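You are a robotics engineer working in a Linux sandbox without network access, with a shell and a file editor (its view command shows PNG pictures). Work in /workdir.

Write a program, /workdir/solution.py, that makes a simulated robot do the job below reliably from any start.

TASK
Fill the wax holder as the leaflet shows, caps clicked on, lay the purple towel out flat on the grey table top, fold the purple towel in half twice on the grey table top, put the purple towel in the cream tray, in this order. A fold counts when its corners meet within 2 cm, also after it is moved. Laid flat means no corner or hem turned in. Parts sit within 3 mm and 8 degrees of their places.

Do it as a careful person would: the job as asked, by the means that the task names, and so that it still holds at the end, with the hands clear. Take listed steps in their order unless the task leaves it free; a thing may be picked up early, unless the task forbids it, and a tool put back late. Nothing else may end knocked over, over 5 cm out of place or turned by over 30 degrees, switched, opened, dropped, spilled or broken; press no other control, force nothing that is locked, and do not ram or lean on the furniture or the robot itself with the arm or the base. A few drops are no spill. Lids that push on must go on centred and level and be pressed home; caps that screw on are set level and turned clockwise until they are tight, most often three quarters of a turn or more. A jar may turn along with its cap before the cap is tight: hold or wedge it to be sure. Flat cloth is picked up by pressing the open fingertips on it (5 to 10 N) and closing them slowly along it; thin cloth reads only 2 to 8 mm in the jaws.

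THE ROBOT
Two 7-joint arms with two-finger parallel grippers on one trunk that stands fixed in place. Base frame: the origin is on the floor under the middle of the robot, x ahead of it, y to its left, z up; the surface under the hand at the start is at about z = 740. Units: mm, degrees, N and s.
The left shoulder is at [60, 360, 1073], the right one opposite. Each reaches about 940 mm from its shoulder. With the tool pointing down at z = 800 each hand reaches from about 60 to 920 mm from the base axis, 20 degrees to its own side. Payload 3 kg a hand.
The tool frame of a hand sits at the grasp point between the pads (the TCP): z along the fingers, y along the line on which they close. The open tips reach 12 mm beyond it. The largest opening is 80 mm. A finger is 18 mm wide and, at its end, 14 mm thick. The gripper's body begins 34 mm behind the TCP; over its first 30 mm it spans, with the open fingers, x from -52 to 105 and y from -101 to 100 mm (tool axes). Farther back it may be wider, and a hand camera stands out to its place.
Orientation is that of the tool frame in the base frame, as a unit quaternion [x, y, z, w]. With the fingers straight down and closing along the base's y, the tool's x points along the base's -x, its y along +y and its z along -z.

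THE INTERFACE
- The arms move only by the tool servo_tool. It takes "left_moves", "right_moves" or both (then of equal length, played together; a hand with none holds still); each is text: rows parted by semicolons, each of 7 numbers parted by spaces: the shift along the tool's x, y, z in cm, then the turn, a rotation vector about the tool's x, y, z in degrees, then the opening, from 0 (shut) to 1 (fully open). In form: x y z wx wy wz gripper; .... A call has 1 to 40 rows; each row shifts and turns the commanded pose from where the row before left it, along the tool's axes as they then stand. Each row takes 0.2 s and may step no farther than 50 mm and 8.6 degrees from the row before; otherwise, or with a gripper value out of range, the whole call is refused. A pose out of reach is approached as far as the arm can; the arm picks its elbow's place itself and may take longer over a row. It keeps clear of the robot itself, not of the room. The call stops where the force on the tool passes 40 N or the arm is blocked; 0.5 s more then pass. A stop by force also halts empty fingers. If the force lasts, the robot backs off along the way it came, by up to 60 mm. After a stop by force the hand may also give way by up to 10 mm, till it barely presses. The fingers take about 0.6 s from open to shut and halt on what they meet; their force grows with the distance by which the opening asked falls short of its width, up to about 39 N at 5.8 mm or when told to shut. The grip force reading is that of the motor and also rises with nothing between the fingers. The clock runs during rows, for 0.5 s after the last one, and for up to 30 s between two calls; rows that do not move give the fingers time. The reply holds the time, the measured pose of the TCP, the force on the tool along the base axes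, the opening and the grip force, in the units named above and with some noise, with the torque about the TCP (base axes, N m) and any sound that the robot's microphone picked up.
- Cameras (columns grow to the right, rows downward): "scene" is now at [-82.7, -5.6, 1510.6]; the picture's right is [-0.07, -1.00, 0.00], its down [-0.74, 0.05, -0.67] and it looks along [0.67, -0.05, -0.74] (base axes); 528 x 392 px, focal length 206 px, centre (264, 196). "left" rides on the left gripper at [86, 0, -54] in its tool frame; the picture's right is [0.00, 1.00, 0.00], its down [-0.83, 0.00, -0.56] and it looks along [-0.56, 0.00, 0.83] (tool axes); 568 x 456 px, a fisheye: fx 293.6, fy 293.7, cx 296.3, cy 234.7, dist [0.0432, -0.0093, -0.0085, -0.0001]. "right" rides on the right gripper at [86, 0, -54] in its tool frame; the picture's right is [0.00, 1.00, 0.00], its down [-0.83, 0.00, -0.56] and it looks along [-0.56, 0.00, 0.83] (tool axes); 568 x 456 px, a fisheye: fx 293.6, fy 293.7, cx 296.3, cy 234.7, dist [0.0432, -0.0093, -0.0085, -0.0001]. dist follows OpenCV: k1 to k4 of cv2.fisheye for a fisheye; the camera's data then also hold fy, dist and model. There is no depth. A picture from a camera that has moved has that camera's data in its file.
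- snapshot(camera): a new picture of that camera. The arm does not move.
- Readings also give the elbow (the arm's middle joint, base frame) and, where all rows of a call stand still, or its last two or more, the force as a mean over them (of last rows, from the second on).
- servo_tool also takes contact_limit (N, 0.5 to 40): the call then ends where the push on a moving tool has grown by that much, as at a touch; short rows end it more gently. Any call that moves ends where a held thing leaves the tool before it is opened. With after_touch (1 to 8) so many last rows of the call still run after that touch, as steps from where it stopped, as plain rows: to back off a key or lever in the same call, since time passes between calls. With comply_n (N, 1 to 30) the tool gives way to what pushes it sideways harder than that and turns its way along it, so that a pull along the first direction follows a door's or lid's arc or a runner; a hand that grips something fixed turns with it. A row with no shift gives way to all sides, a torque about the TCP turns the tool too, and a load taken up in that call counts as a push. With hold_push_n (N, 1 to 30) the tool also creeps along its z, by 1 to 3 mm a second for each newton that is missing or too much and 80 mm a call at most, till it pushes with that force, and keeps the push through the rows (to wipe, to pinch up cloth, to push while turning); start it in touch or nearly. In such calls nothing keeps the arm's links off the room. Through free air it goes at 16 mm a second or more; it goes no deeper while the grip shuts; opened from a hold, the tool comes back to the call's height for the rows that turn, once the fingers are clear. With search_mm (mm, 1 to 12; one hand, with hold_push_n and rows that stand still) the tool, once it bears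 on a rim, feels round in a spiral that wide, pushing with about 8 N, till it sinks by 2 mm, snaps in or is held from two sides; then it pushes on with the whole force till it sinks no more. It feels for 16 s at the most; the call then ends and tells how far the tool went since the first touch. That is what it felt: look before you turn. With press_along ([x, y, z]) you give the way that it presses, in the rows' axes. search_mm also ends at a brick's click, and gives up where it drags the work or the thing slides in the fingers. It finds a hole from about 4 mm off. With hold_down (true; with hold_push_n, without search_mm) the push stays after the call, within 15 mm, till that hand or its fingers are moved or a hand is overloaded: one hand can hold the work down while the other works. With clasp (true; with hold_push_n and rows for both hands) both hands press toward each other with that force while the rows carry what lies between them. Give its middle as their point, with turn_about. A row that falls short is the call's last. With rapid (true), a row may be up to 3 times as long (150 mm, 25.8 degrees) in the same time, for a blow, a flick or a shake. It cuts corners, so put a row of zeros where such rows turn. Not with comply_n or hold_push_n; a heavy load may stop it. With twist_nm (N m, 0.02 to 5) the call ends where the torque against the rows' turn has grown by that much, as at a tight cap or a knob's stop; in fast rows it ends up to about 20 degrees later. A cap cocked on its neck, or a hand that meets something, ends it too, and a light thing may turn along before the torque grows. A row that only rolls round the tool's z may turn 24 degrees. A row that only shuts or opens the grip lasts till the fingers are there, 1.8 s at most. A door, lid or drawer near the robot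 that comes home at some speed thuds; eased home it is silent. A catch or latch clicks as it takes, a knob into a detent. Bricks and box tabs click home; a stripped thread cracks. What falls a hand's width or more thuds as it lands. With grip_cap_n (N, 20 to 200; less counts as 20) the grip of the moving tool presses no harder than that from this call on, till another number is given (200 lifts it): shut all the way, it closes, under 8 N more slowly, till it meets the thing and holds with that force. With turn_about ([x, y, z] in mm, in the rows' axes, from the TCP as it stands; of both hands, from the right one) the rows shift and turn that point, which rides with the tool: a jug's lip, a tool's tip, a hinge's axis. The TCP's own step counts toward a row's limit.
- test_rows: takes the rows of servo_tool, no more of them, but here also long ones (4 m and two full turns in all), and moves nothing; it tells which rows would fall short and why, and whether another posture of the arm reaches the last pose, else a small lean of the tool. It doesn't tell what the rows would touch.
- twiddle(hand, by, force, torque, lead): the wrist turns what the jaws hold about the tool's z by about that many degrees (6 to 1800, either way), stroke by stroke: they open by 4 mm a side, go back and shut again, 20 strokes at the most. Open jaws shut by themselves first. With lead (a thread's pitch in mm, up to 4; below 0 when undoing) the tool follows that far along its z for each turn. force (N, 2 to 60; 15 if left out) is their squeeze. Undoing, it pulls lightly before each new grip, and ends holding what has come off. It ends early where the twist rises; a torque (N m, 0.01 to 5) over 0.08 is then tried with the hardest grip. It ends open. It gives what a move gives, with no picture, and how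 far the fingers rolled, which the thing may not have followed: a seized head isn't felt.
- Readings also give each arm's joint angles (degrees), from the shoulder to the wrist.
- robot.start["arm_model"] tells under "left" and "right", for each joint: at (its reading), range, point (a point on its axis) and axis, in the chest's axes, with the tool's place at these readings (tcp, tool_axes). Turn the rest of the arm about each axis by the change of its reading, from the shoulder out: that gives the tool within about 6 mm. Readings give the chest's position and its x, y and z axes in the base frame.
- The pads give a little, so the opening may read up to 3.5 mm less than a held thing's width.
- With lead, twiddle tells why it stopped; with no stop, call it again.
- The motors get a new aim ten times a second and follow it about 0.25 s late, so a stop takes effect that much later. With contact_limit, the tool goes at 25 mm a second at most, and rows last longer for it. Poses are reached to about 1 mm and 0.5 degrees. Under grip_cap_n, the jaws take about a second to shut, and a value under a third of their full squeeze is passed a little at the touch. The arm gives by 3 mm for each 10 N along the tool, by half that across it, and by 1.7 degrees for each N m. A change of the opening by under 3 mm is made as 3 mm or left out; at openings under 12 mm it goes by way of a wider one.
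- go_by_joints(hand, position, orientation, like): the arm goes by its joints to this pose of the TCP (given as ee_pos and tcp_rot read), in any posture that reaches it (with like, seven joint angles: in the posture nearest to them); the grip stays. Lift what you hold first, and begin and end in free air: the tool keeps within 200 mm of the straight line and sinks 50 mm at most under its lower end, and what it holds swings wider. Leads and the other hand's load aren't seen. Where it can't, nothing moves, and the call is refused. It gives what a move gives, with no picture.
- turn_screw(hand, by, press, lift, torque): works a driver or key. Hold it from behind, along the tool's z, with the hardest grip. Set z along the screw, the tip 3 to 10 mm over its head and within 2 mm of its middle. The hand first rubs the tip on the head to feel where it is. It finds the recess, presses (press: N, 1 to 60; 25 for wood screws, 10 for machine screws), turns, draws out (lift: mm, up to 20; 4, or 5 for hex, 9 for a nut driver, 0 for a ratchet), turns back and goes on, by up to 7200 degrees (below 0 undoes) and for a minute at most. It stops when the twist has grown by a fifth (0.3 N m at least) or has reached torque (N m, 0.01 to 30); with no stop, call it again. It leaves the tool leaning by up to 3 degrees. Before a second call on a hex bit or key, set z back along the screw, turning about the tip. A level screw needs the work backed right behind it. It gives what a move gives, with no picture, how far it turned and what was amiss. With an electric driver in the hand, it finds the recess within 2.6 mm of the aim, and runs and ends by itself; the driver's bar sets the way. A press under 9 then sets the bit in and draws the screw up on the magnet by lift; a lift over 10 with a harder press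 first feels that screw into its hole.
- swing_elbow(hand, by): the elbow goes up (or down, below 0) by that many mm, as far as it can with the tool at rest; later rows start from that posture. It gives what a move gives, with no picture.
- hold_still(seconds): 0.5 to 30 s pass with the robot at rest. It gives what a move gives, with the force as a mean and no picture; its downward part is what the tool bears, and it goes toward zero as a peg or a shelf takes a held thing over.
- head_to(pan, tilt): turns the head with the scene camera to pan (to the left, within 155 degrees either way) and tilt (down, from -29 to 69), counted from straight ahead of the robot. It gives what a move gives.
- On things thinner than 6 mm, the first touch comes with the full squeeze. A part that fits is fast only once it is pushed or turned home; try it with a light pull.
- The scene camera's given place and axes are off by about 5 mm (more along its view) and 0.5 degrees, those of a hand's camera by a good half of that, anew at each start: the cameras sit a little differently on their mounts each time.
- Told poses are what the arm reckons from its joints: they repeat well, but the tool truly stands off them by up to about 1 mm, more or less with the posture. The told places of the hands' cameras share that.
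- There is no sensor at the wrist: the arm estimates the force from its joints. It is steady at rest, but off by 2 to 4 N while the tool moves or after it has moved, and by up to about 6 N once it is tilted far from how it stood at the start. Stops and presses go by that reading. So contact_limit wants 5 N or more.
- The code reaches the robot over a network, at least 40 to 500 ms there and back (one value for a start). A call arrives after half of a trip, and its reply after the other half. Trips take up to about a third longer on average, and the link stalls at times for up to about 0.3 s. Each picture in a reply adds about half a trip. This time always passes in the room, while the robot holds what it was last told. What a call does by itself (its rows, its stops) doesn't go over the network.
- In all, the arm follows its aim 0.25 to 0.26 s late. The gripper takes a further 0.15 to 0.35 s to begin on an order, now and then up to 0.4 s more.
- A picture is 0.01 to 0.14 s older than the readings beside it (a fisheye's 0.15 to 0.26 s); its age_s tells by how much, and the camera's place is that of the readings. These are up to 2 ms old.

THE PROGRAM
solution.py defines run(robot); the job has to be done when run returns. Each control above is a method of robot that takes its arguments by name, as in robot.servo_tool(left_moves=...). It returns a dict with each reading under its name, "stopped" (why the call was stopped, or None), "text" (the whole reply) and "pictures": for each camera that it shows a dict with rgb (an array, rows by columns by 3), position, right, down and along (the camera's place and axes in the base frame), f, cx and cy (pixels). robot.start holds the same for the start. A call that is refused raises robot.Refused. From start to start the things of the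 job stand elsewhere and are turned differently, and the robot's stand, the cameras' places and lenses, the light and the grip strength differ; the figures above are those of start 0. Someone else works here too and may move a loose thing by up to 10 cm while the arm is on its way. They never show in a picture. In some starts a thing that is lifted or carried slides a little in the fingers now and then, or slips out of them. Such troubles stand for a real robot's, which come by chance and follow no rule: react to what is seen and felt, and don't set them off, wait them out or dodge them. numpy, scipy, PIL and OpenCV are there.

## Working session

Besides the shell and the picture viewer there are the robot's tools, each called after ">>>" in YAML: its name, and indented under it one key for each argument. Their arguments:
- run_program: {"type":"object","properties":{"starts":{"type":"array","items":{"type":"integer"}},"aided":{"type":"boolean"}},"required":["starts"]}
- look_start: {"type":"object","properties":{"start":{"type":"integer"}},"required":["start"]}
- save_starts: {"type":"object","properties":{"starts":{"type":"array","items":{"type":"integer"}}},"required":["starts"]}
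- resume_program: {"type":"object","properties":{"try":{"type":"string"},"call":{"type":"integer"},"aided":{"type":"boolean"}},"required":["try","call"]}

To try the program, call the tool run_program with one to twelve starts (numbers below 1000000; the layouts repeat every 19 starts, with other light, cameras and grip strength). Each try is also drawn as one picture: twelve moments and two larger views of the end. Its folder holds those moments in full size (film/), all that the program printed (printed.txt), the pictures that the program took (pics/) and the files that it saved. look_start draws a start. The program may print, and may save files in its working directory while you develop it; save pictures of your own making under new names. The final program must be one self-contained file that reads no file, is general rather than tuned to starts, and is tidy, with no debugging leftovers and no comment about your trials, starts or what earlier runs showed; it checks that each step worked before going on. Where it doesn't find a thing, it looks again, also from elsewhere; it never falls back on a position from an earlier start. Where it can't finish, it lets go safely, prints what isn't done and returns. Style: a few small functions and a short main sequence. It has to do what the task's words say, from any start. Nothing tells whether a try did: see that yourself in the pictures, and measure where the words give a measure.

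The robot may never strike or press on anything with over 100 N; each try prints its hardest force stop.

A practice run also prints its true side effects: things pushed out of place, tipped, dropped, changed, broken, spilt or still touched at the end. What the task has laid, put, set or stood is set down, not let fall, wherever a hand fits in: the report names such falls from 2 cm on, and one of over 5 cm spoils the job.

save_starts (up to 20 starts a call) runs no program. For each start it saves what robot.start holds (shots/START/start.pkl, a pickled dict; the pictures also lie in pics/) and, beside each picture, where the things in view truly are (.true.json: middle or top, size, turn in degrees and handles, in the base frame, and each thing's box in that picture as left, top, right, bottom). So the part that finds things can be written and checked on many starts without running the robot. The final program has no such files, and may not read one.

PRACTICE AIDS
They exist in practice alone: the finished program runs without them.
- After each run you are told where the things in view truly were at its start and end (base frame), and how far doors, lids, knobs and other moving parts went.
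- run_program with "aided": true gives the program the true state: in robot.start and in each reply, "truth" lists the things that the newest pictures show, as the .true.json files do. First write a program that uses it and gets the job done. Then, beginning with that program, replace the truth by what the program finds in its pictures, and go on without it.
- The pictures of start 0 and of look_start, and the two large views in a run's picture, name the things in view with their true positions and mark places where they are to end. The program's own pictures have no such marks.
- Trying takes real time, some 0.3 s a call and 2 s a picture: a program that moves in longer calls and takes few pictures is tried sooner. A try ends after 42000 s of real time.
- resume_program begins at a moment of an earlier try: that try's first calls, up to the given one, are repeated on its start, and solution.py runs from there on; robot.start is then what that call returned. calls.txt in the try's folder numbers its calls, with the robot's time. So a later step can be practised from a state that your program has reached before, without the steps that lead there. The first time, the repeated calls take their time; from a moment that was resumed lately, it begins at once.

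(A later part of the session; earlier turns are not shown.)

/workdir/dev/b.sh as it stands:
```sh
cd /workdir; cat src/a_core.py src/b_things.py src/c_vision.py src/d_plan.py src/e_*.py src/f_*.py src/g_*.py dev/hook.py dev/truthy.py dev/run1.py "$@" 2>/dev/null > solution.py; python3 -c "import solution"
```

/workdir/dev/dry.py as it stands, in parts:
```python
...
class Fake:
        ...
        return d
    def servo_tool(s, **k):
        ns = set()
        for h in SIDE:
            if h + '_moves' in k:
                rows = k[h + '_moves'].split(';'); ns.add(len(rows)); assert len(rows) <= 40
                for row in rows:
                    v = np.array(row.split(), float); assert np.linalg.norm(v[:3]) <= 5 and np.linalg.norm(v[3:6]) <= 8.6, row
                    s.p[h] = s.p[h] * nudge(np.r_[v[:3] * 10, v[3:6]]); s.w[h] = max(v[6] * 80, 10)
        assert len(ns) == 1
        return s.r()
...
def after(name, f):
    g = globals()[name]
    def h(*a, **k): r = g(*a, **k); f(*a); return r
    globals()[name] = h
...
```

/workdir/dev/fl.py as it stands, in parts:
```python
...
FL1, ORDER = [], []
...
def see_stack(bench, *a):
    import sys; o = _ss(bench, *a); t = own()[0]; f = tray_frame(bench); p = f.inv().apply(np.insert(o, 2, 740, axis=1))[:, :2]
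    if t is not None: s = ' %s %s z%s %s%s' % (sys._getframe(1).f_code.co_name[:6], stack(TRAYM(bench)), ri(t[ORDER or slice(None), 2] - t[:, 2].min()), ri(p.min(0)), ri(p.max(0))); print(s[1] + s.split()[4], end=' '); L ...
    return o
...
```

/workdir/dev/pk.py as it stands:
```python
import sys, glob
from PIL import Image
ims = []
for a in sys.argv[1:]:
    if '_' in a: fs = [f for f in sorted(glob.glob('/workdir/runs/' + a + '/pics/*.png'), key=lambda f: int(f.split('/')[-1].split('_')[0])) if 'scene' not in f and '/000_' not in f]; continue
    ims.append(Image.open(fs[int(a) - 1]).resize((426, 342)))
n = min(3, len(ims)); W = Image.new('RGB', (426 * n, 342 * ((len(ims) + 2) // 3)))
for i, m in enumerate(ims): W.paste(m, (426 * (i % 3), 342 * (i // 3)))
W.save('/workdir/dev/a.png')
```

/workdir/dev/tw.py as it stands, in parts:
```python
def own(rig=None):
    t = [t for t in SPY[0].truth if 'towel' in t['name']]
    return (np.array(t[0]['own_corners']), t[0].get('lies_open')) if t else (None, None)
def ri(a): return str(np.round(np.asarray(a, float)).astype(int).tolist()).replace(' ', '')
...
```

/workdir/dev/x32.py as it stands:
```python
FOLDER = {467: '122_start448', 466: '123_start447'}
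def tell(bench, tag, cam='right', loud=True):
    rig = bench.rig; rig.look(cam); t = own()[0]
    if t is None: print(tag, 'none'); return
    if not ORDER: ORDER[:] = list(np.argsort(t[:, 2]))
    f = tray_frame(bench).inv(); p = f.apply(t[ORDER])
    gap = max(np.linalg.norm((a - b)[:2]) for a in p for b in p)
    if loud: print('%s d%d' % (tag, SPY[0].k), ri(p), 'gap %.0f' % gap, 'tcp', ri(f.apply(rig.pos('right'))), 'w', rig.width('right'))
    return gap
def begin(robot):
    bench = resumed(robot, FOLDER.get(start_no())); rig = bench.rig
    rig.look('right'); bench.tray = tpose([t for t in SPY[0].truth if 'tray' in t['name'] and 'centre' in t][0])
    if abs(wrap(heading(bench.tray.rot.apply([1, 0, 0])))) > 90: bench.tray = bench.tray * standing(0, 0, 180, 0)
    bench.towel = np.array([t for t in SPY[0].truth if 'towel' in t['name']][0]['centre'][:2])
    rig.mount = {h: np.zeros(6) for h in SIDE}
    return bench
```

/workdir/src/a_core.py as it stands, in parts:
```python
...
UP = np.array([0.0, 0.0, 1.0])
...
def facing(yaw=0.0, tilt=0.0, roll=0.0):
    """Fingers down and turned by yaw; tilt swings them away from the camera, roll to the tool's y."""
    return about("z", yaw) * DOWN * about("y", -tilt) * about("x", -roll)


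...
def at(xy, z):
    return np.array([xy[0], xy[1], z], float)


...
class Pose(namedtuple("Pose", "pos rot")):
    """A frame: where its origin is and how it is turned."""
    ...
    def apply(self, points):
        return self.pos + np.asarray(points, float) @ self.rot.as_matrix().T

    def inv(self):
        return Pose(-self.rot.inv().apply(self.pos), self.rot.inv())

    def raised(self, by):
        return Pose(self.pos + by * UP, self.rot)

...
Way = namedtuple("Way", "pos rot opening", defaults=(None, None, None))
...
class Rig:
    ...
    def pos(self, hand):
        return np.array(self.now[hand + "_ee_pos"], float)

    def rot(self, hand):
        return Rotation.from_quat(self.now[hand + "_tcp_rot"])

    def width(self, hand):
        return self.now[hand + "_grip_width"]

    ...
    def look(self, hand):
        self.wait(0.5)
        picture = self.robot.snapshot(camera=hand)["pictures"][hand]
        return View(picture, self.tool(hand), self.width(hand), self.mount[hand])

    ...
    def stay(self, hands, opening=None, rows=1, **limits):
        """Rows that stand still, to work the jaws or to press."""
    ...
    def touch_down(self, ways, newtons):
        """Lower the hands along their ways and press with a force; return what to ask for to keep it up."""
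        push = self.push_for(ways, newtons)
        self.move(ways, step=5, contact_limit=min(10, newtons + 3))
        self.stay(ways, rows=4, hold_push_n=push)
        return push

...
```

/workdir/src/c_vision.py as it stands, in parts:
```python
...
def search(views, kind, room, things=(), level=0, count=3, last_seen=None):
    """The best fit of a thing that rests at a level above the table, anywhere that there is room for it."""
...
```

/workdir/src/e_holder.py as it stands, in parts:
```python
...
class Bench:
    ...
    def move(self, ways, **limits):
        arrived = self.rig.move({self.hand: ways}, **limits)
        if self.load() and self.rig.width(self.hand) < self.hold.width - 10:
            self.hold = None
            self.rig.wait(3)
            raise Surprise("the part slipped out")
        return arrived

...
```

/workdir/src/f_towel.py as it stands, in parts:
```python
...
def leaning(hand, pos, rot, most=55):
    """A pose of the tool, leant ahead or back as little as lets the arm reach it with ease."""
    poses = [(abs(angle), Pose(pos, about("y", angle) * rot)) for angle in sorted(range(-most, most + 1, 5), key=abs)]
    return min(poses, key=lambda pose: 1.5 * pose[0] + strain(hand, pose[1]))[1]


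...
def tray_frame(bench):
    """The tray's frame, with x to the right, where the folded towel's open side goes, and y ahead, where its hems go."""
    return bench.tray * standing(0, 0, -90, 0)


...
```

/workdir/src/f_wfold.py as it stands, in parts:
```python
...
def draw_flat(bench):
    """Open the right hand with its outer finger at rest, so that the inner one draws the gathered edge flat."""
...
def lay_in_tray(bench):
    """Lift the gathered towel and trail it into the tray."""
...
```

View /workdir/dev/a.png

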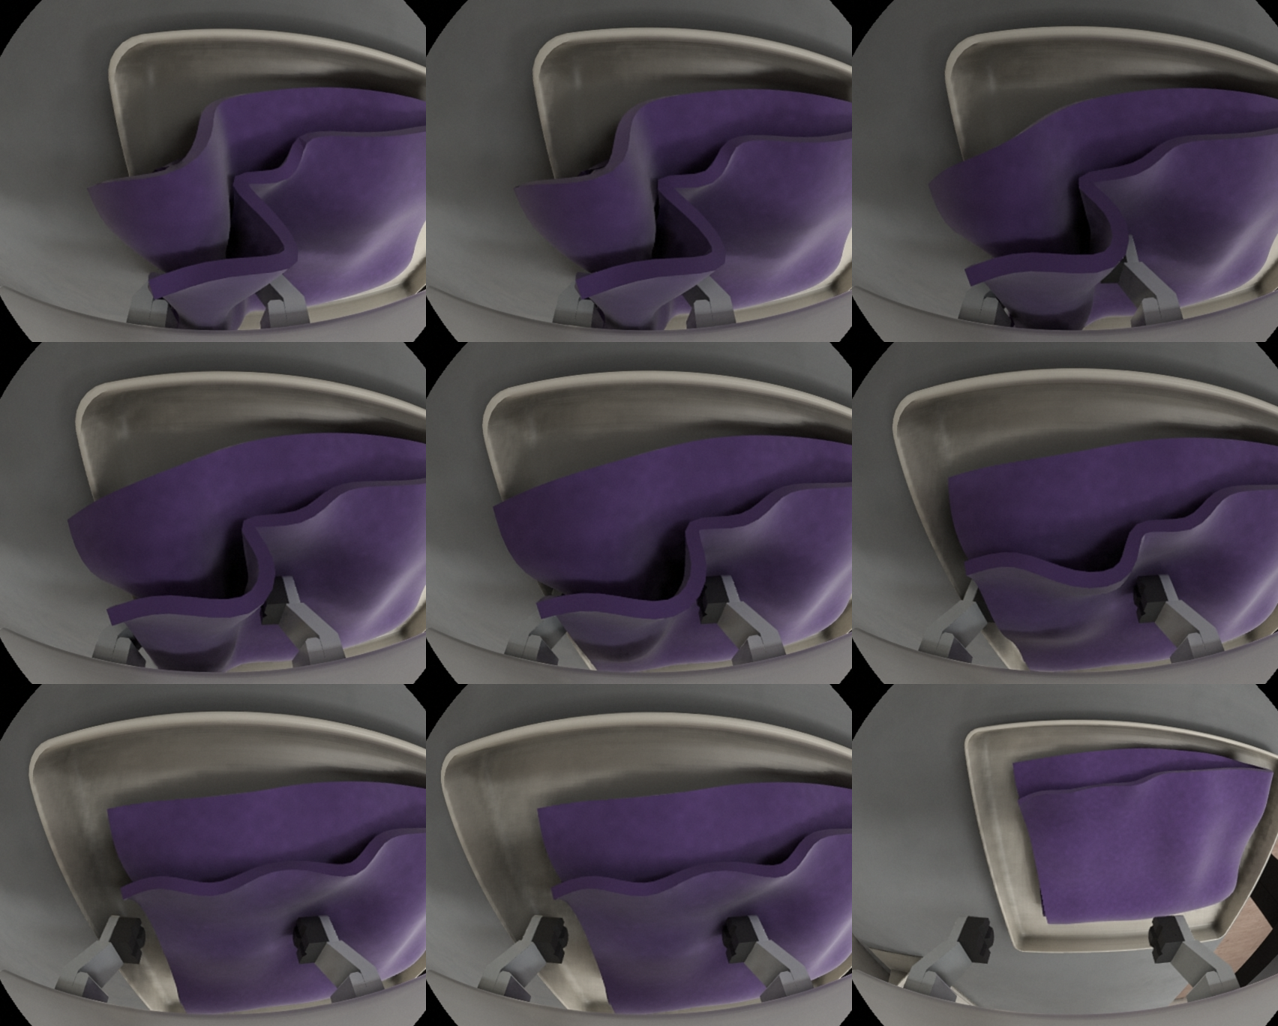

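```bash
cd /workdir && grep -n -B12 -A22 "SCOOP" runs/123_start447/log.txt | grep -v "snapshot\|hold_still\|# look" | sed 's/ j\[[^]]*\]//g; s/servo_tool //' | cut -c1-200 | head -30
cat > /tmp/s.py <<'E'
import glob,re,ast,numpy as np
rows=[]
for f in sorted(glob.glob('/workdir/runs/1[012]*_start*/log.txt')):
    L=open(f).read().split('\n')
    for i,l in enumerate(L):
        if 'SCOOP True' not in l: continue
        st=lambda l: np.array(ast.literal_eval(re.search(r'ib,it,ot (\S+)',l).group(1)))
        pre=[x for x in L[:i] if 'ib,it,ot' in x]; post=[x for x in L[i+1:i+25] if 'ib,it,ot' in x]
        if not pre or not post: continue
        calls=[x for x in L[i-8:i] if 'servo_tool' in x][-3:]; after=[x for x in L[i:i+8] if 'servo_tool' in x]
        z=[ast.literal_eval(re.search(r'n\d+ (\S+)',c).group(1))[2] for c in calls]
        F=[re.search(r'F(\S+)',c).group(1) for c in calls]
        push=re.search(r"hold_push_n': ([\d.]+)",calls[0]); w2=re.search(r' w([\d.]+)',after[1]).group(1)
        d=st(post[0])-st(pre[-1])
        rows.append((d[:,1].mean(),f.split('/')[3].replace('_start','_'),l.split()[-1],w2,push and round(float(push.group(1))),z[0],z[1],F[1],d[:,1].tolist()))
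for r in sorted(rows,key=lambda r:r[1]): print('%3.0f'%r[0],*r[1:])
E
python3 /tmp/s.py | tail -85
```

```text
658-   # fit tray -> [563.9,-437.8,740.0] y0 t0 d[-0.4,-1.9,0.0] sc 0.69 n107
659-   #  is_folded True [136,208,137,204] 0.230
660-   #  stroke ib,it,ot [[5,-6],[6,-4],[-9,-2]] max 15 z[0,0,5,35] [-264,-113][-119,100]
661-390 {} | r n3 [623.4,-269.9,894.6] F[0.5,0.4,1.3] w79.6/0.1 t686.4 []
665-393 {} | r n4 [627.5,-268.4,784.7] F[0.5,1.5,0.3] w79.6/0.1 t689.2 []
666-394 {'contact_limit': 10} | r n5 [626.5,-269.6,761.5] F[-0.8,0.5,2.5] w79.6/0.2 t690.9 []
667-395 {'hold_push_n': 9.3} | r n4 [626.5,-269.5,760.5] F[-3.6,0.0,10.8] w79.2/0.0 t692.3 []
668-396 {'hold_push_n': 9.3} | r n16 [597.8,-270.4,762.6] F[2.7,-1.8,7.5] w14.4/27.8 t696.1 []
669-397 {} | r n1 [597.9,-270.3,762.5] F[2.6,-1.8,7.6] w14.4/26.8 t697.0 []
670:   # SCOOP True w 14.4
671-398 {} | r n39 [580.5,-464.7,827.4] F[-1.0,-0.5,0.4] w13.7/24.3 t705.4 []
672-399 {} | r n8 [669.5,-465.5,778.0] F[-0.9,1.1,1.3] w13.7/24.6 t707.6 []
673-400 {'hold_push_n': 5.3} | r n4 [669.9,-465.9,775.1] F[0.4,0.9,3.2] w13.7/24.6 t709.1 []
674-401 {'hold_push_n': 5.3} | r n18 [634.0,-466.4,770.3] F[2.1,0.2,4.7] w79.6/0.0 t713.3 []
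675-402 {} | r n6 [631.9,-465.9,858.1] F[0.7,0.5,0.1] w80.0/0.0 t715.1 []
676-403 {} | r n9 [564.3,-438.0,959.2] F[0.1,0.1,-0.5] w80.0/0.1 t717.6 []
680-   # fit tray -> [563.7,-438.2,740.0] y0 t0 d[-0.2,-0.3,0.0] sc 0.89 n168
681-   #  is_folded True [151,206,152,203] 0.253
682-   #  put_in ib,it,ot [[15,4],[16,3],[-10,11]] max 27 z[0,0,6,25] [-68,-106][88,107]
683-406 {} | r n16 [442.1,-456.2,790.4] F[-0.3,-0.9,0.9] w60.1/0.1 t722.9 []
684-407 {'contact_limit': 6} | r n7 [443.6,-456.3,759.4] F[0.1,-1.4,2.0] w60.1/0.0 t724.9 []
685-408 {'contact_limit': 10} | r n13 [505.0,-456.1,759.1] F[-1.5,-0.1,0.3] w60.1/0.0 t728.2 []
686-409 {} | r n4 [480.0,-456.4,760.7] F[0.3,1.0,-0.4] w60.1/0.1 t729.6 []
687-410 {} | r n6 [480.3,-455.9,850.3] F[0.8,0.7,-0.9] w60.1/0.1 t731.4 []
688-411 {} | r n21 [565.7,-447.8,958.8] F[0.8,0.0,0.6] w80.0/0.1 t736.5 []
692-   # fit tray -> [563.8,-437.9,740.0] y0 t0 d[0.1,0.3,0.0] sc 0.79 n165Traceback (most recent call last):
  File "/tmp/s.py", line 13, in <module>
    push=re.search(r"hold_push_n': ([\d.]+)",calls[0]); w2=re.search(r' w([\d.]+)',after[1]).group(1)
                                                                                   ~~~~~^^^
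IndexError: list index out of range
```

```bash
cd /workdir && sed -i "s/after\[1\]).group(1)/after[min(1,len(after)-1)]).group(1) if after else '-'/" /tmp/s.py; python3 /tmp/s.py | tail -100
```

```text
  4 107_309 15.1 14.3 9 760.3 760.7 [5.6,0.8,4.7] [2, 2, 9]
 -1 108_309 15.6 13.9 9 760.5 762.1 [5.4,1.3,6.6] [-3, 0, 0]
 13 109_323 15.1 13.7 9 761.0 762.3 [3.4,1.6,7.8] [12, 14, 13]
  6 110_351 14.6 14.0 9 760.6 762.4 [1.0,0.4,9.9] [4, 6, 9]
 14 110_353 14.3 13.3 9 760.9 762.1 [2.0,3.1,5.4] [12, 15, 14]
 18 110_358 12.7 11.8 9 760.4 763.4 [4.0,2.1,9.8] [12, 21, 20]
 14 110_359 15.1 13.2 9 760.2 761.4 [3.5,2.4,9.8] [10, 13, 20]
  4 110_360 12.0 11.2 9 760.1 760.7 [1.9,1.1,6.6] [4, 4, 3]
  9 112_362 14.5 13.3 9 759.6 760.5 [4.2,-0.4,7.0] [7, 9, 10]
  3 112_365 15.6 13.7 9 759.7 760.7 [1.8,2.5,7.0] [1, 2, 5]
  8 112_366 12.9 11.5 9 761.0 761.6 [0.3,3.1,9.1] [3, 5, 15]
 15 112_367 13.2 12.0 9 760.2 761.3 [0.1,1.5,7.5] [13, 16, 16]
 11 112_368 12.9 11.7 9 760.9 762.8 [5.6,0.4,9.9] [8, 11, 13]
 16 112_369 13.8 12.7 9 760.7 762.0 [1.5,0.7,8.7] [17, 10, 20]
 -8 112_371 14.4 13.6 9 760.6 762.6 [0.9,-0.7,8.1] [-8, -2, -14]
 -5 112_372 14.7 13.7 9 760.1 761.6 [0.3,1.4,7.2] [0, -4, -10]
  5 112_379 15.2 14.0 9 760.6 762.1 [3.4,-0.6,8.3] [4, 4, 8]
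  5 114_380 13.0 12.1 9 759.5 760.5 [0.6,-1.7,7.9] [1, 7, 7]
 14 114_382 13.2 11.6 9 760.6 761.6 [4.3,1.9,6.7] [8, 15, 18]
 -0 114_383 14.3 13.3 9 760.6 761.8 [1.8,-0.5,6.6] [-4, -3, 6]
-13 114_388 14.0 12.9 9 760.5 762.8 [3.0,2.4,9.6] [3, -2, -40]
 -4 114_389 15.6 14.4 9 760.5 760.7 [1.7,0.5,6.6] [-6, -2, -3]
  8 114_393 14.4 13.9 9 760.2 761.6 [1.1,1.1,8.2] [10, 5, 9]
  8 114_394 14.0 12.6 9 760.2 761.8 [0.3,0.8,8.1] [4, 10, 10]
  1 114_396 18.3 17.2 9 760.6 760.4 [4.8,-0.2,6.5] [-3, 3, 2]
 13 114_401 12.0 10.3 9 761.0 761.7 [3.6,0.4,7.4] [10, 12, 18]
 19 115_392 15.7 13.6 9 760.5 762.2 [3.2,1.1,9.0] [16, 19, 21]
 12 115_392 15.4 13.9 9 760.6 760.9 [3.2,0.7,6.1] [9, 13, 13]
 12 115_393 17.3 15.6 9 761.0 762.6 [2.7,1.8,6.9] [11, 12, 14]
 48 115_393 15.0 13.7 9 761.2 761.6 [1.2,1.3,6.8] [43, 53, 47]
 13 115_402 14.5 12.4 9 760.3 760.6 [5.7,4.2,7.1] [13, 9, 18]
  9 115_403 12.9 11.8 9 759.7 761.0 [2.4,2.2,7.0] [5, 11, 10]
 -6 115_403 14.4 13.7 9 759.3 761.0 [2.3,3.1,8.8] [-2, -5, -11]
  7 115_403 13.7 12.5 9 759.5 760.5 [5.2,2.8,6.5] [4, 8, 10]
  4 115_404 14.9 13.5 9 759.4 760.8 [3.0,-0.3,8.7] [2, 0, 9]
 -7 115_404 14.6 13.5 9 759.6 761.8 [2.2,1.8,8.2] [0, -13, -7]
 17 115_404 15.9 15.1 9 759.7 762.6 [3.3,-0.7,9.0] [15, 19, 18]
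  1 115_405 12.6 11.8 9 760.0 761.4 [1.3,1.4,8.7] [-1, 4, 0]
  8 115_406 13.3 12.2 9 759.6 761.5 [3.6,0.8,5.9] [7, 7, 10]
 11 115_406 12.6 11.2 9 760.8 764.2 [3.2,-0.7,11.3] [10, 11, 12]
 -5 115_406 13.7 13.0 9 759.8 763.3 [1.8,0.5,9.0] [0, -3, -11]
  6 115_406 16.9 15.8 9 760.3 760.4 [3.9,-1.2,7.2] [3, 9, 5]
  8 115_407 13.2 12.4 9 759.8 761.1 [2.5,1.5,6.9] [7, 5, 12]
 -4 115_407 17.8 16.2 9 760.6 762.3 [2.2,-0.4,6.0] [-2, -5, -5]
 18 115_409 14.3 13.3 9 760.2 762.4 [0.7,-0.9,9.7] [20, 18, 17]
 19 115_409 13.3 12.4 9 760.4 761.0 [2.8,1.9,7.4] [16, 21, 21]
 13 115_409 13.3 12.1 9 759.7 763.6 [4.1,0.4,12.6] [10, 12, 18]
  7 115_409 13.3 11.8 9 759.9 762.0 [2.2,2.5,12.3] [9, 7, 4]
  5 115_409 14.6 13.6 9 760.0 762.6 [2.1,-2.0,10.9] [8, 4, 4]
  5 115_410 14.4 12.7 9 760.4 761.3 [1.0,2.3,7.9] [1, 7, 6]
 -2 115_413 17.6 16.9 9 759.8 760.6 [4.2,-0.2,8.1] [1, 1, -7]
 14 115_413 14.8 13.0 9 760.5 762.7 [3.5,-0.3,7.9] [12, 14, 15]
 18 115_413 15.1 14.0 9 760.6 761.2 [3.3,-1.3,8.5] [14, 21, 20]
 -1 115_413 20.2 18.0 9 760.7 760.5 [3.0,-0.3,6.5] [-2, -1, 1]
  5 116_414 13.9 12.5 9 759.9 761.4 [2.7,-2.4,9.9] [-2, 4, 13]
 17 116_415 14.1 12.3 9 759.7 761.7 [3.5,-1.3,9.4] [12, 14, 25]
 -4 116_416 15.1 13.8 9 760.2 761.2 [-1.8,-2.2,7.0] [-7, -7, 1]
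 13 116_417 13.0 11.6 9 760.5 761.3 [0.1,1.2,11.0] [9, 12, 19]
  5 116_418 15.0 14.2 9 760.1 762.7 [1.0,1.9,11.0] [7, 2, 5]
 24 116_419 18.5 17.9 9 761.0 762.3 [4.0,1.1,7.5] [23, 22, 27]
 15 116_420 13.6 12.2 9 761.5 764.0 [2.8,3.1,6.5] [9, 14, 21]
 12 116_421 12.8 11.9 9 760.0 763.0 [-1.4,-0.3,11.5] [15, 13, 7]
 -3 116_422 15.0 14.4 9 760.0 762.8 [0.1,-1.8,9.2] [-1, -4, -5]
  4 116_423 16.9 15.8 9 761.1 760.1 [1.1,-0.9,5.0] [-5, 14, 2]
  4 116_424 12.6 11.6 9 760.1 760.5 [3.3,1.8,5.0] [1, 4, 8]
 14 116_425 13.0 11.9 9 760.6 762.0 [1.8,1.2,7.6] [13, 12, 16]
 19 117_421 13.3 12.5 9 759.8 763.2 [2.5,2.9,10.4] [20, 16, 21]
  8 120_420 15.4 14.3 13 761.0 760.8 [4.8,1.5,9.2] [8, 8, 7]
  6 120_426 14.3 12.4 9 760.2 761.4 [1.1,-0.9,7.0] [3, 2, 13]
 -3 120_427 13.8 12.3 11 760.0 760.5 [3.4,-0.3,8.8] [-3, -6, -1]
 -1 120_428 13.7 12.2 7 760.4 761.3 [1.9,0.4,7.4] [1, 0, -4]
 -7 120_429 14.3 13.4 9 761.7 762.2 [3.5,1.0,8.1] [-3, -9, -9]
 16 120_430 15.6 14.0 10 759.8 761.3 [0.5,0.9,7.9] [15, 12, 20]
 -2 120_431 13.2 11.6 9 759.7 761.3 [0.1,1.1,7.9] [-3, -1, -1]
 14 120_432 14.1 12.8 9 760.3 761.9 [2.3,2.0,9.6] [15, 14, 14]
  1 120_433 15.0 13.8 8 761.1 762.9 [3.2,1.5,8.3] [0, 3, 1]
 17 120_434 12.8 12.2 9 760.3 762.1 [4.3,0.6,9.3] [14, 13, 24]
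 -5 120_435 13.4 11.9 9 760.3 761.5 [2.9,-1.9,10.1] [-8, -7, -1]
 -6 120_436 13.0 12.2 10 760.0 761.4 [1.2,0.1,9.0] [-2, -10, -5]
 19 122_437 13.0 12.2 9 760.0 761.3 [-0.6,-0.9,12.1] [15, 17, 24]
  3 122_438 15.0 13.3 10 760.2 760.9 [3.5,1.9,7.2] [4, 4, 2]
 20 122_440 14.8 13.3 10 759.9 761.4 [3.5,3.4,7.9] [21, 21, 17]
 -1 122_441 17.0 16.0 8 760.5 760.3 [3.3,-1.2,5.6] [-4, -1, 2]
  8 122_442 14.7 13.4 10 759.8 760.7 [2.3,0.7,8.0] [8, 7, 10]
  8 122_445 14.5 12.8 10 759.5 761.1 [0.8,0.8,7.6] [5, 8, 10]
  1 122_446 15.4 13.6 9 760.4 760.9 [3.4,1.2,7.1] [0, 4, -1]
  6 122_447 14.4 12.9 9 760.2 761.7 [3.4,0.4,7.5] [4, 6, 9]
 -0 122_448 15.4 13.9 9 760.2 760.7 [3.7,0.5,5.3] [-3, -1, 3]
 15 123_439 13.7 12.3 9 761.0 763.3 [4.1,2.7,9.7] [14, 16, 14]
 13 123_443 12.9 12.6 9 760.0 763.0 [0.7,-2.8,11.0] [15, 14, 10]
 10 123_447 14.4 13.7 9 760.5 762.6 [2.7,-1.8,7.5] [10, 7, 13]
 12 123_449 13.2 12.0 11 759.8 762.9 [2.5,-1.7,8.4] [11, 12, 13]
  5 123_450 15.2 14.0 10 760.7 761.5 [0.8,-2.4,8.2] [4, 6, 5]
 19 123_451 14.8 14.1 10 761.0 762.0 [3.9,-1.2,8.6] [17, 21, 18]
  9 123_452 14.8 13.7 9 760.0 761.5 [1.6,1.1,6.2] [3, 15, 8]
  0 123_453 16.7 15.5 8 759.7 760.6 [1.1,-1.8,7.9] [-3, 1, 2]
 -2 123_454 15.2 13.9 11 760.1 762.0 [2.5,-2.4,10.1] [-5, -3, 1]
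 15 123_455 14.1 12.9 11 759.5 761.1 [3.2,1.0,11.5] [13, 16, 16]
 16 123_456 15.2 13.7 7 760.0 760.5 [3.3,-1.4,4.3] [12, 15, 20]
  2 123_457 18.7 16.8 10 761.1 760.5 [4.8,-0.1,8.0] [1, 2, 2]
```

```bash
cd /workdir && grep -n "def slide(" -A18 src/f_towel.py; grep -n "^PINCH_LEVEL\|^TRAY_\|^AHEAD" src/*.py
cat > dev/x33.py <<'E'
def drag(bench, spot, by, newtons=6):
    rig, frame = bench.rig, tray_frame(bench)
    start = leaning("right", frame.apply(at(spot, 29)), frame.rot * facing(90), 30)
    if rig.move({"right": [Way(*start.raised(80), 60), Way(*start.raised(35))]}):
        push = rig.touch_down({"right": [Way(*start)]}, newtons)
        rig.move({"right": [Way(rig.pos("right") + frame.rot.apply([0, by, 0]))]}, step=6, hold_push_n=push)
        rig.move({"right": [Way(rig.pos("right") + 80 * UP)]}, step=10)
    tell(bench, 'drag %d' % by)
def run(robot):
    bench = begin(robot); rig = bench.rig; rig.opening['right'] = 0
    tell(bench, 'scooped'); lay_in_tray(bench); tell(bench, 'flat')
    drag(bench, (15, -88), -26)
    drag(bench, (15, 20), 52)
    drag(bench, (15, -62), -52)
    drag(bench, (15, 20), 52)
    drag(bench, (15, -62), -52)
    see_stack(bench)
E
sh dev/b.sh dev/tw.py dev/fl.py dev/x32.py dev/x33.py
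```

```text
115:def slide(bench, starts, ways):
116-    """Press on the cloth with the open fingertips and slide it over the table."""
117-    rig, hands = bench.rig, list(starts)
118-    if rig.move({hand: [Way(*start.raised(130), 80), Way(*start.raised(20))] for hand, start in starts.items()}):
119-        push = rig.touch_down({hand: [Way(*start)] for hand, start in starts.items()}, 4)
120-        rig.move({hand: [Way(at(way.pos, rig.pos(hand)[2]), way.rot) for way in ways[hand]] for hand in hands},
121-                 step=12, turn=6, hold_push_n=push)
122-        release(bench, hands, 80)
123-
124-
125-def pinch(bench, tools, opening, outward=None):
126-    """Press the open fingertips on the cloth and shut them along it; tell whether all hands hold it.
127-
128-    Where a finger comes to stand on a heap, the hand leans till the outward one is down on the table.
129-    """
130-    rig, hands = bench.rig, list(tools)
131-    if not rig.move({hand: [Way(*tool.raised(70), opening), Way(*tool.raised(30))] for hand, tool in tools.items()}):
132-        return False
133-    push = rig.touch_down({hand: [Way(*tool)] for hand, tool in tools.items()}, 7)
src/f_towel.py:5:AHEAD, ACROSS = np.eye(3)[:2]
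src/f_towel.py:6:PINCH_LEVEL = TABLE + 15
src/f_towel.py:7:TRAY_HALF, TRAY_FLOOR = (117.5, 137.5), 4
```

>>> resume_program:
  try: "125_start467"
  call: 636
  aided: true

```text
start 467: the program ran to its end; ended at 1313 s after 49 calls; force stops 0; side effects: none; picture: runs/129_start467/film.png
truly, at the start (base frame, mm): wooden holder middle [577.0, 380.0, 757.0], turned 74.0 degrees; yellow wax cartridge middle [858.0, 294.0, 800.0], turned -14.0 degrees; pink wax cartridge middle [631.0, 234.0, 800.0], turned 77.0 degrees; green oil bottle middle [624.0, 553.0, 788.0], turned 77.0 degrees; blue talc shaker middle [530.0, 542.0, 780.0], turned -76.0 degrees; cartridge cap middle [865.0, 204.0, 753.0], turned 161.0 degrees; cartridge cap middle [693.0, 381.0, 753.0], turned 106.0 degrees; talc cap middle [780.0, 394.0, 748.0], turned -166.0 degrees; purple towel middle [600.0, 13.0, 767.0], its own corners [[545.0, -63.0, 743.0], [637.0, 16.0, 742.0], [686.0, 141.0, 756.0], [466.0, 31.0, 745.0]], 27% lying open; grey table top top [810.0, 50.0, 740.0], turned -90.0 degrees; cream tray inside top [615.0, -285.0, 744.0], turned -90.0 degrees; cream tray middle [615.0, -285.0, 754.0], turned -90.0 degrees
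truly, at the end (base frame, mm): wooden holder middle [578.0, 380.0, 757.0], turned 74.0 degrees; yellow wax cartridge middle [538.0, 354.0, 806.0], turned -106.0 degrees; pink wax cartridge middle [558.0, 424.0, 806.0], turned 74.0 degrees; green oil bottle middle [593.0, 338.0, 794.0], turned 16.0 degrees; blue talc shaker middle [613.0, 408.0, 786.0], turned -150.0 degrees; cartridge cap middle [538.0, 354.0, 859.0], turned -105.0 degrees; cartridge cap middle [558.0, 424.0, 859.0], turned 74.0 degrees; talc cap middle [613.0, 408.0, 825.0], turned 163.0 degrees; purple towel middle [595.0, -305.0, 757.0], its own corners [[672.0, -358.0, 747.0], [701.0, -348.0, 768.0], [703.0, -375.0, 751.0], [702.0, -370.0, 747.0]], 27% lying open; grey table top top [810.0, 50.0, 740.0], turned -90.0 degrees; cream tray inside top [615.0, -286.0, 744.0], turned -90.0 degrees; cream tray middle [615.0, -286.0, 754.0], turned -90.0 degrees
scooped d2 [[-138,50,12],[-123,63,16],[-128,48,23],[-129,56,49]] gap 20 tcp [-173,35,22] w 13.6
flat d3 [[70,73,7],[89,109,11],[84,103,7],[64,104,30]] gap 41 tcp [30,68,116] w 79.8
drag -26 d4 [[69,53,7],[88,88,11],[83,83,7],[62,84,29]] gap 40 tcp [14,-113,108] w 59.8
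drag 52 d5 [[70,104,7],[89,132,11],[85,129,7],[62,132,29]] gap 34 tcp [15,72,108] w 59.8
drag -52 d6 [[70,55,7],[88,87,11],[84,84,7],[62,85,28]] gap 37 tcp [15,-113,106] w 59.8
drag 52 d7 [[71,106,7],[89,132,11],[85,131,7],[63,132,29]] gap 32 tcp [16,71,109] w 59.8
drag -52 d8 [[72,57,7],[89,88,11],[84,87,7],[62,86,28]] gap 35 tcp [15,-113,105] w 59.8
r35
```

```bash
cd /workdir && python3 dev/pk.py 129_start467 3 4 5 6 8 9
```

```text
(no output)
```

View /workdir/dev/a.png

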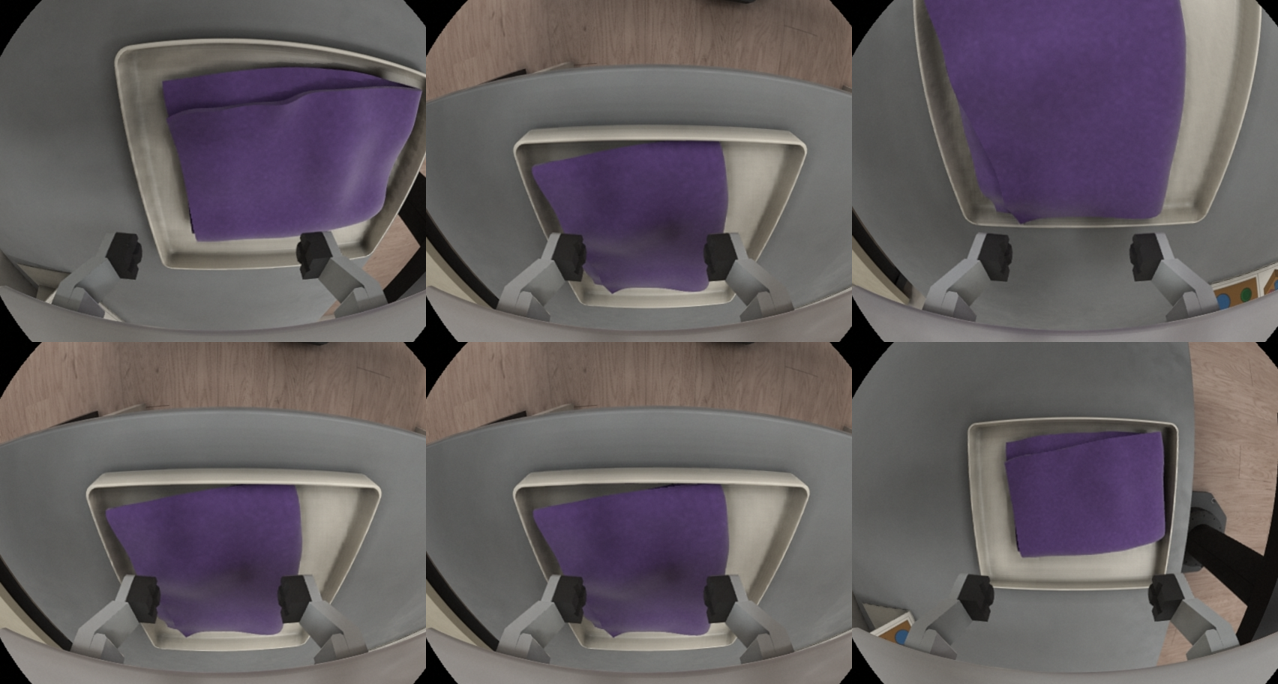

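```bash
cd /workdir && cat > dev/x34.py <<'E'
def offs(bench):
    bench.rig.look('right'); t = own()[0]
    if not ORDER: ORDER[:] = list(np.argsort(t[:, 2]))
    return tray_frame(bench).inv().apply(t[ORDER])
def cycle(bench, thick=14, newtons=9, lead=0, du=4, least=34, side=48, deep=76, lift=60, stop=0):
    rig, f = bench.rig, tray_frame(bench); p0 = offs(bench)
    pin = Pose(f.apply([p0[:, 0].max() - side, p0[:, 1].max() + 1 - deep, 0]), f.rot * facing(180)); inward = f.rot.apply([0, -1, 0])
    def way(o, up=0):
        lean = Rotation.from_rotvec(np.arcsin(thick / (max(o, least) + 14)) * np.cross(inward, UP))
        return Way(pin.pos + (up + 14) * UP + lean.apply(12 * UP - max(o, 16) / 2 * inward), lean * pin.rot, o if o == 80 else max(0, o - lead))
    rig.move({'right': [way(80, 60), way(80, 25)]}); push = rig.touch_down({'right': [way(80)]}, newtons)
    z0 = rig.pos('right')[2]; pin = pin.raised(z0 - way(80).pos[2]); tq = rig.now['right_ft_torque']
    rig.move({'right': [way(o) for o in [*range(80 - du, max(19, stop), -du), stop]]}, hold_push_n=push); st = rig.now['stopped']
    if not stop: rig.stay(['right'], 0)
    w, z1, p1 = rig.width('right'), rig.pos('right')[2], offs(bench); here = rig.pos('right'); s = ''
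    if lift:
        rig.move({'right': [Way(here + lift * UP)]}, step=18); s = ri((offs(bench) - p1)[:, 2])
    rig.move({'right': [Way(here - 55 * inward + 9 * UP, pin.rot)]}, step=18); draw_flat(bench); p2 = offs(bench)
    d = (p2 - p0); d = d - d[2]
    print('z%.1f %.1f w%.1f' % (z0, z1, w), 'tq', tq[1], 'y', ri(p1[:, 1] - f.inv().apply(here)[1]), 'up', s, 'dy', ri(d[:, 1]), 'dx', ri(d[:, 0]), 'STOP' if st else '')
def run(robot):
    bench = begin(robot); print(ri(offs(bench)))
    for v in PLAN: cycle(bench, **v)
E
echo "PLAN = [dict(thick=10.5, newtons=11, lead=4)] * 3 + [{}] * 3" > /tmp/plan.py; sh dev/b.sh dev/tw.py dev/fl.py dev/x32.py dev/x34.py /tmp/plan.py; cat runs/125_start464/printed.txt; grep -n "def shoves" -A45 src/*.py | cut -d- -f3-
```

```text
looking again: the cartridge cap had to be moved
the cartridge cap can't be reached; not done: fill the wax holder; lay out and fold the towel and put it in the tray
src/e_holder.py:282:def shoves(bench, part, hand):
    """Ways for a hand to slide a low part under its fingertips to where it can be gripped, with their costs."""
    points, space = part.pose.apply(part.kind.skin), bench.space([part], hand)
    top = at(part.pose.apply(part.kind.solids[0].corners.mean(0)), points[:, 2].max() + 12)
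    room, axis = room_on_table(bench.corner, bench.things([part])), heading(part.pose.rot.apply(UP))
    tools = [Pose(top, facing(*angles)) for angles in product(axis + np.arange(0, 360, 30), range(-45, 46, 15), (-20, 0, 20))]
    tools = [tool for _, tool in ranked((space.cost(tool, 0) - tool.tilt(), tool) for tool in tools)[:24]]
    for turn, by in product(range(0, 360, 180 if part.kind.round and lying(part.pose) else 45), (40, 100, 160)):
        shifts = np.linspace(0, about("z", axis + turn).apply([by, 0, 0]), by // 30 + 1)
        if top[2] < TABLE + 60 and room_at(room, points + shifts[1:, None]).min() > 0:
            costs = [max(space.cost(Pose(top + shift, tool.rot), 0) for shift in shifts) - tool.tilt() for tool in tools]
            for cost, tool in ranked(zip(costs, tools))[:1]:
                grips = space.grips(part.kind, Pose(part.pose.pos + shifts[-1], part.pose.rot))
                cost += min([grip.cost for grip in grips] + [500]) - 2 * room_at(room, top + shifts)[-1].clip(max=110)
                yield cost, hand, tool, shifts[-1]


def shove(bench, part):
    for _, hand, tool, shift in ranked(way for hand in SIDE for way in shoves(bench, part, hand))[:1]:
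        bench.use(hand)
        touch(bench, tool)
        bench.move([Way(bench.tool().pos + shift)], step=8, hold_push_n=5)
        return bench.rise()
    raise Failed("the %s can't be reached" % part.kind.name)


def find_open_end(bench, part):
    """Tell from close by which way round a fallen cap lies: its open end shows a rim and is darker inside."""
    options = []
    for pose in (part.pose, part.pose * Pose(2 * part.kind.middle, UPSIDE_DOWN)):
        mouth, score = -pose.rot.apply(UP), 0.25
        if mouth[2] > -0.5:
            eye = at(pose.pos + 110 * mouth, TABLE + 75)
            tools = [Pose(eye + about("z", yaw).apply([86, 0, 0]), facing(yaw, -20 * mouth[2]))
                     for yaw in heading(-mouth) + np.array([0, -45, 45])]
            hand, tool = min(product(SIDE, tools), key=lambda one: strain(*one) + 20 * (one[0] != bench.hand))
            bench.use(hand)
            view = bench.look_from(tool)
            score = fit([view], part.kind.rim, pose, bench.things([part]), slack=[1, 1, 0, 0, 0, 1], reaches=(4, 2)).score
            score += 0.1 * np.log(view.level / (1 + sample(view.soft, view.project([pose.pos])).max()))
        options.append((-score, pose))
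    part.pose = ranked(options)[0][1]


def held_pose(view, kind, pose):
    """A gripped part's pose in the tool frame, as the hand's camera sees it."""
```

>>> resume_program:
  try: "125_start467"
  call: 628
  aided: true

```text
start 467: the program ran to its end; ended at 1370 s after 112 calls; force stops 0; side effects: none; picture: runs/130_start467/film.png
truly, at the start (base frame, mm): wooden holder middle [577.0, 380.0, 757.0], turned 74.0 degrees; yellow wax cartridge middle [858.0, 294.0, 800.0], turned -14.0 degrees; pink wax cartridge middle [631.0, 234.0, 800.0], turned 77.0 degrees; green oil bottle middle [624.0, 553.0, 788.0], turned 77.0 degrees; blue talc shaker middle [530.0, 542.0, 780.0], turned -76.0 degrees; cartridge cap middle [865.0, 204.0, 753.0], turned 161.0 degrees; cartridge cap middle [693.0, 381.0, 753.0], turned 106.0 degrees; talc cap middle [780.0, 394.0, 748.0], turned -166.0 degrees; purple towel middle [600.0, 13.0, 767.0], its own corners [[545.0, -63.0, 743.0], [637.0, 16.0, 742.0], [686.0, 141.0, 756.0], [466.0, 31.0, 745.0]], 27% lying open; grey table top top [810.0, 50.0, 740.0], turned -90.0 degrees; cream tray inside top [615.0, -285.0, 744.0], turned -90.0 degrees; cream tray middle [615.0, -285.0, 754.0], turned -90.0 degrees
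truly, at the end (base frame, mm): wooden holder middle [578.0, 380.0, 757.0], turned 74.0 degrees; yellow wax cartridge middle [538.0, 354.0, 806.0], turned -106.0 degrees; pink wax cartridge middle [558.0, 424.0, 806.0], turned 74.0 degrees; green oil bottle middle [593.0, 338.0, 794.0], turned 16.0 degrees; blue talc shaker middle [613.0, 408.0, 786.0], turned -150.0 degrees; cartridge cap middle [538.0, 354.0, 859.0], turned -105.0 degrees; cartridge cap middle [558.0, 424.0, 859.0], turned 74.0 degrees; talc cap middle [613.0, 408.0, 825.0], turned 163.0 degrees; purple towel middle [572.0, -93.0, 753.0], its own corners [[636.0, -164.0, 744.0], [663.0, -165.0, 778.0], [636.0, -183.0, 781.0], [649.0, -166.0, 769.0]], 26% lying open; grey table top top [810.0, 50.0, 740.0], turned -90.0 degrees; cream tray inside top [615.0, -286.0, 744.0], turned -90.0 degrees; cream tray middle [615.0, -286.0, 754.0], turned -90.0 degrees
[[-125,90,3],[-120,88,4],[-120,90,11],[-132,90,41]]
z762.0 761.3 w19.0 tq -0.21 y [10,19,17,27] up [53,50,50,52] dy [-8,4,0,10] dx [-14,-12,0,-11] 
z759.2 762.7 w17.0 tq 0.37 y [6,18,13,20] up [52,52,52,53] dy [4,0,0,-1] dx [0,-3,0,2] 
z759.7 761.3 w14.7 tq 0.21 y [5,12,12,22] up [55,55,54,54] dy [7,11,0,10] dx [-1,-5,0,-1] 
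z759.5 760.8 w14.2 tq -0.15 y [4,20,18,32] up [55,54,55,55] dy [3,-1,0,4] dx [1,6,0,6] 
z763.0 761.3 w17.3 tq -0.35 y [-1,16,29,24] up [58,53,46,57] dy [-16,-1,0,-3] dx [-5,-5,0,-2] 
z759.9 760.2 w17.6 tq -0.28 y [5,24,13,27] up [56,55,56,55] dy [10,2,0,7] dx [5,2,0,0]
```

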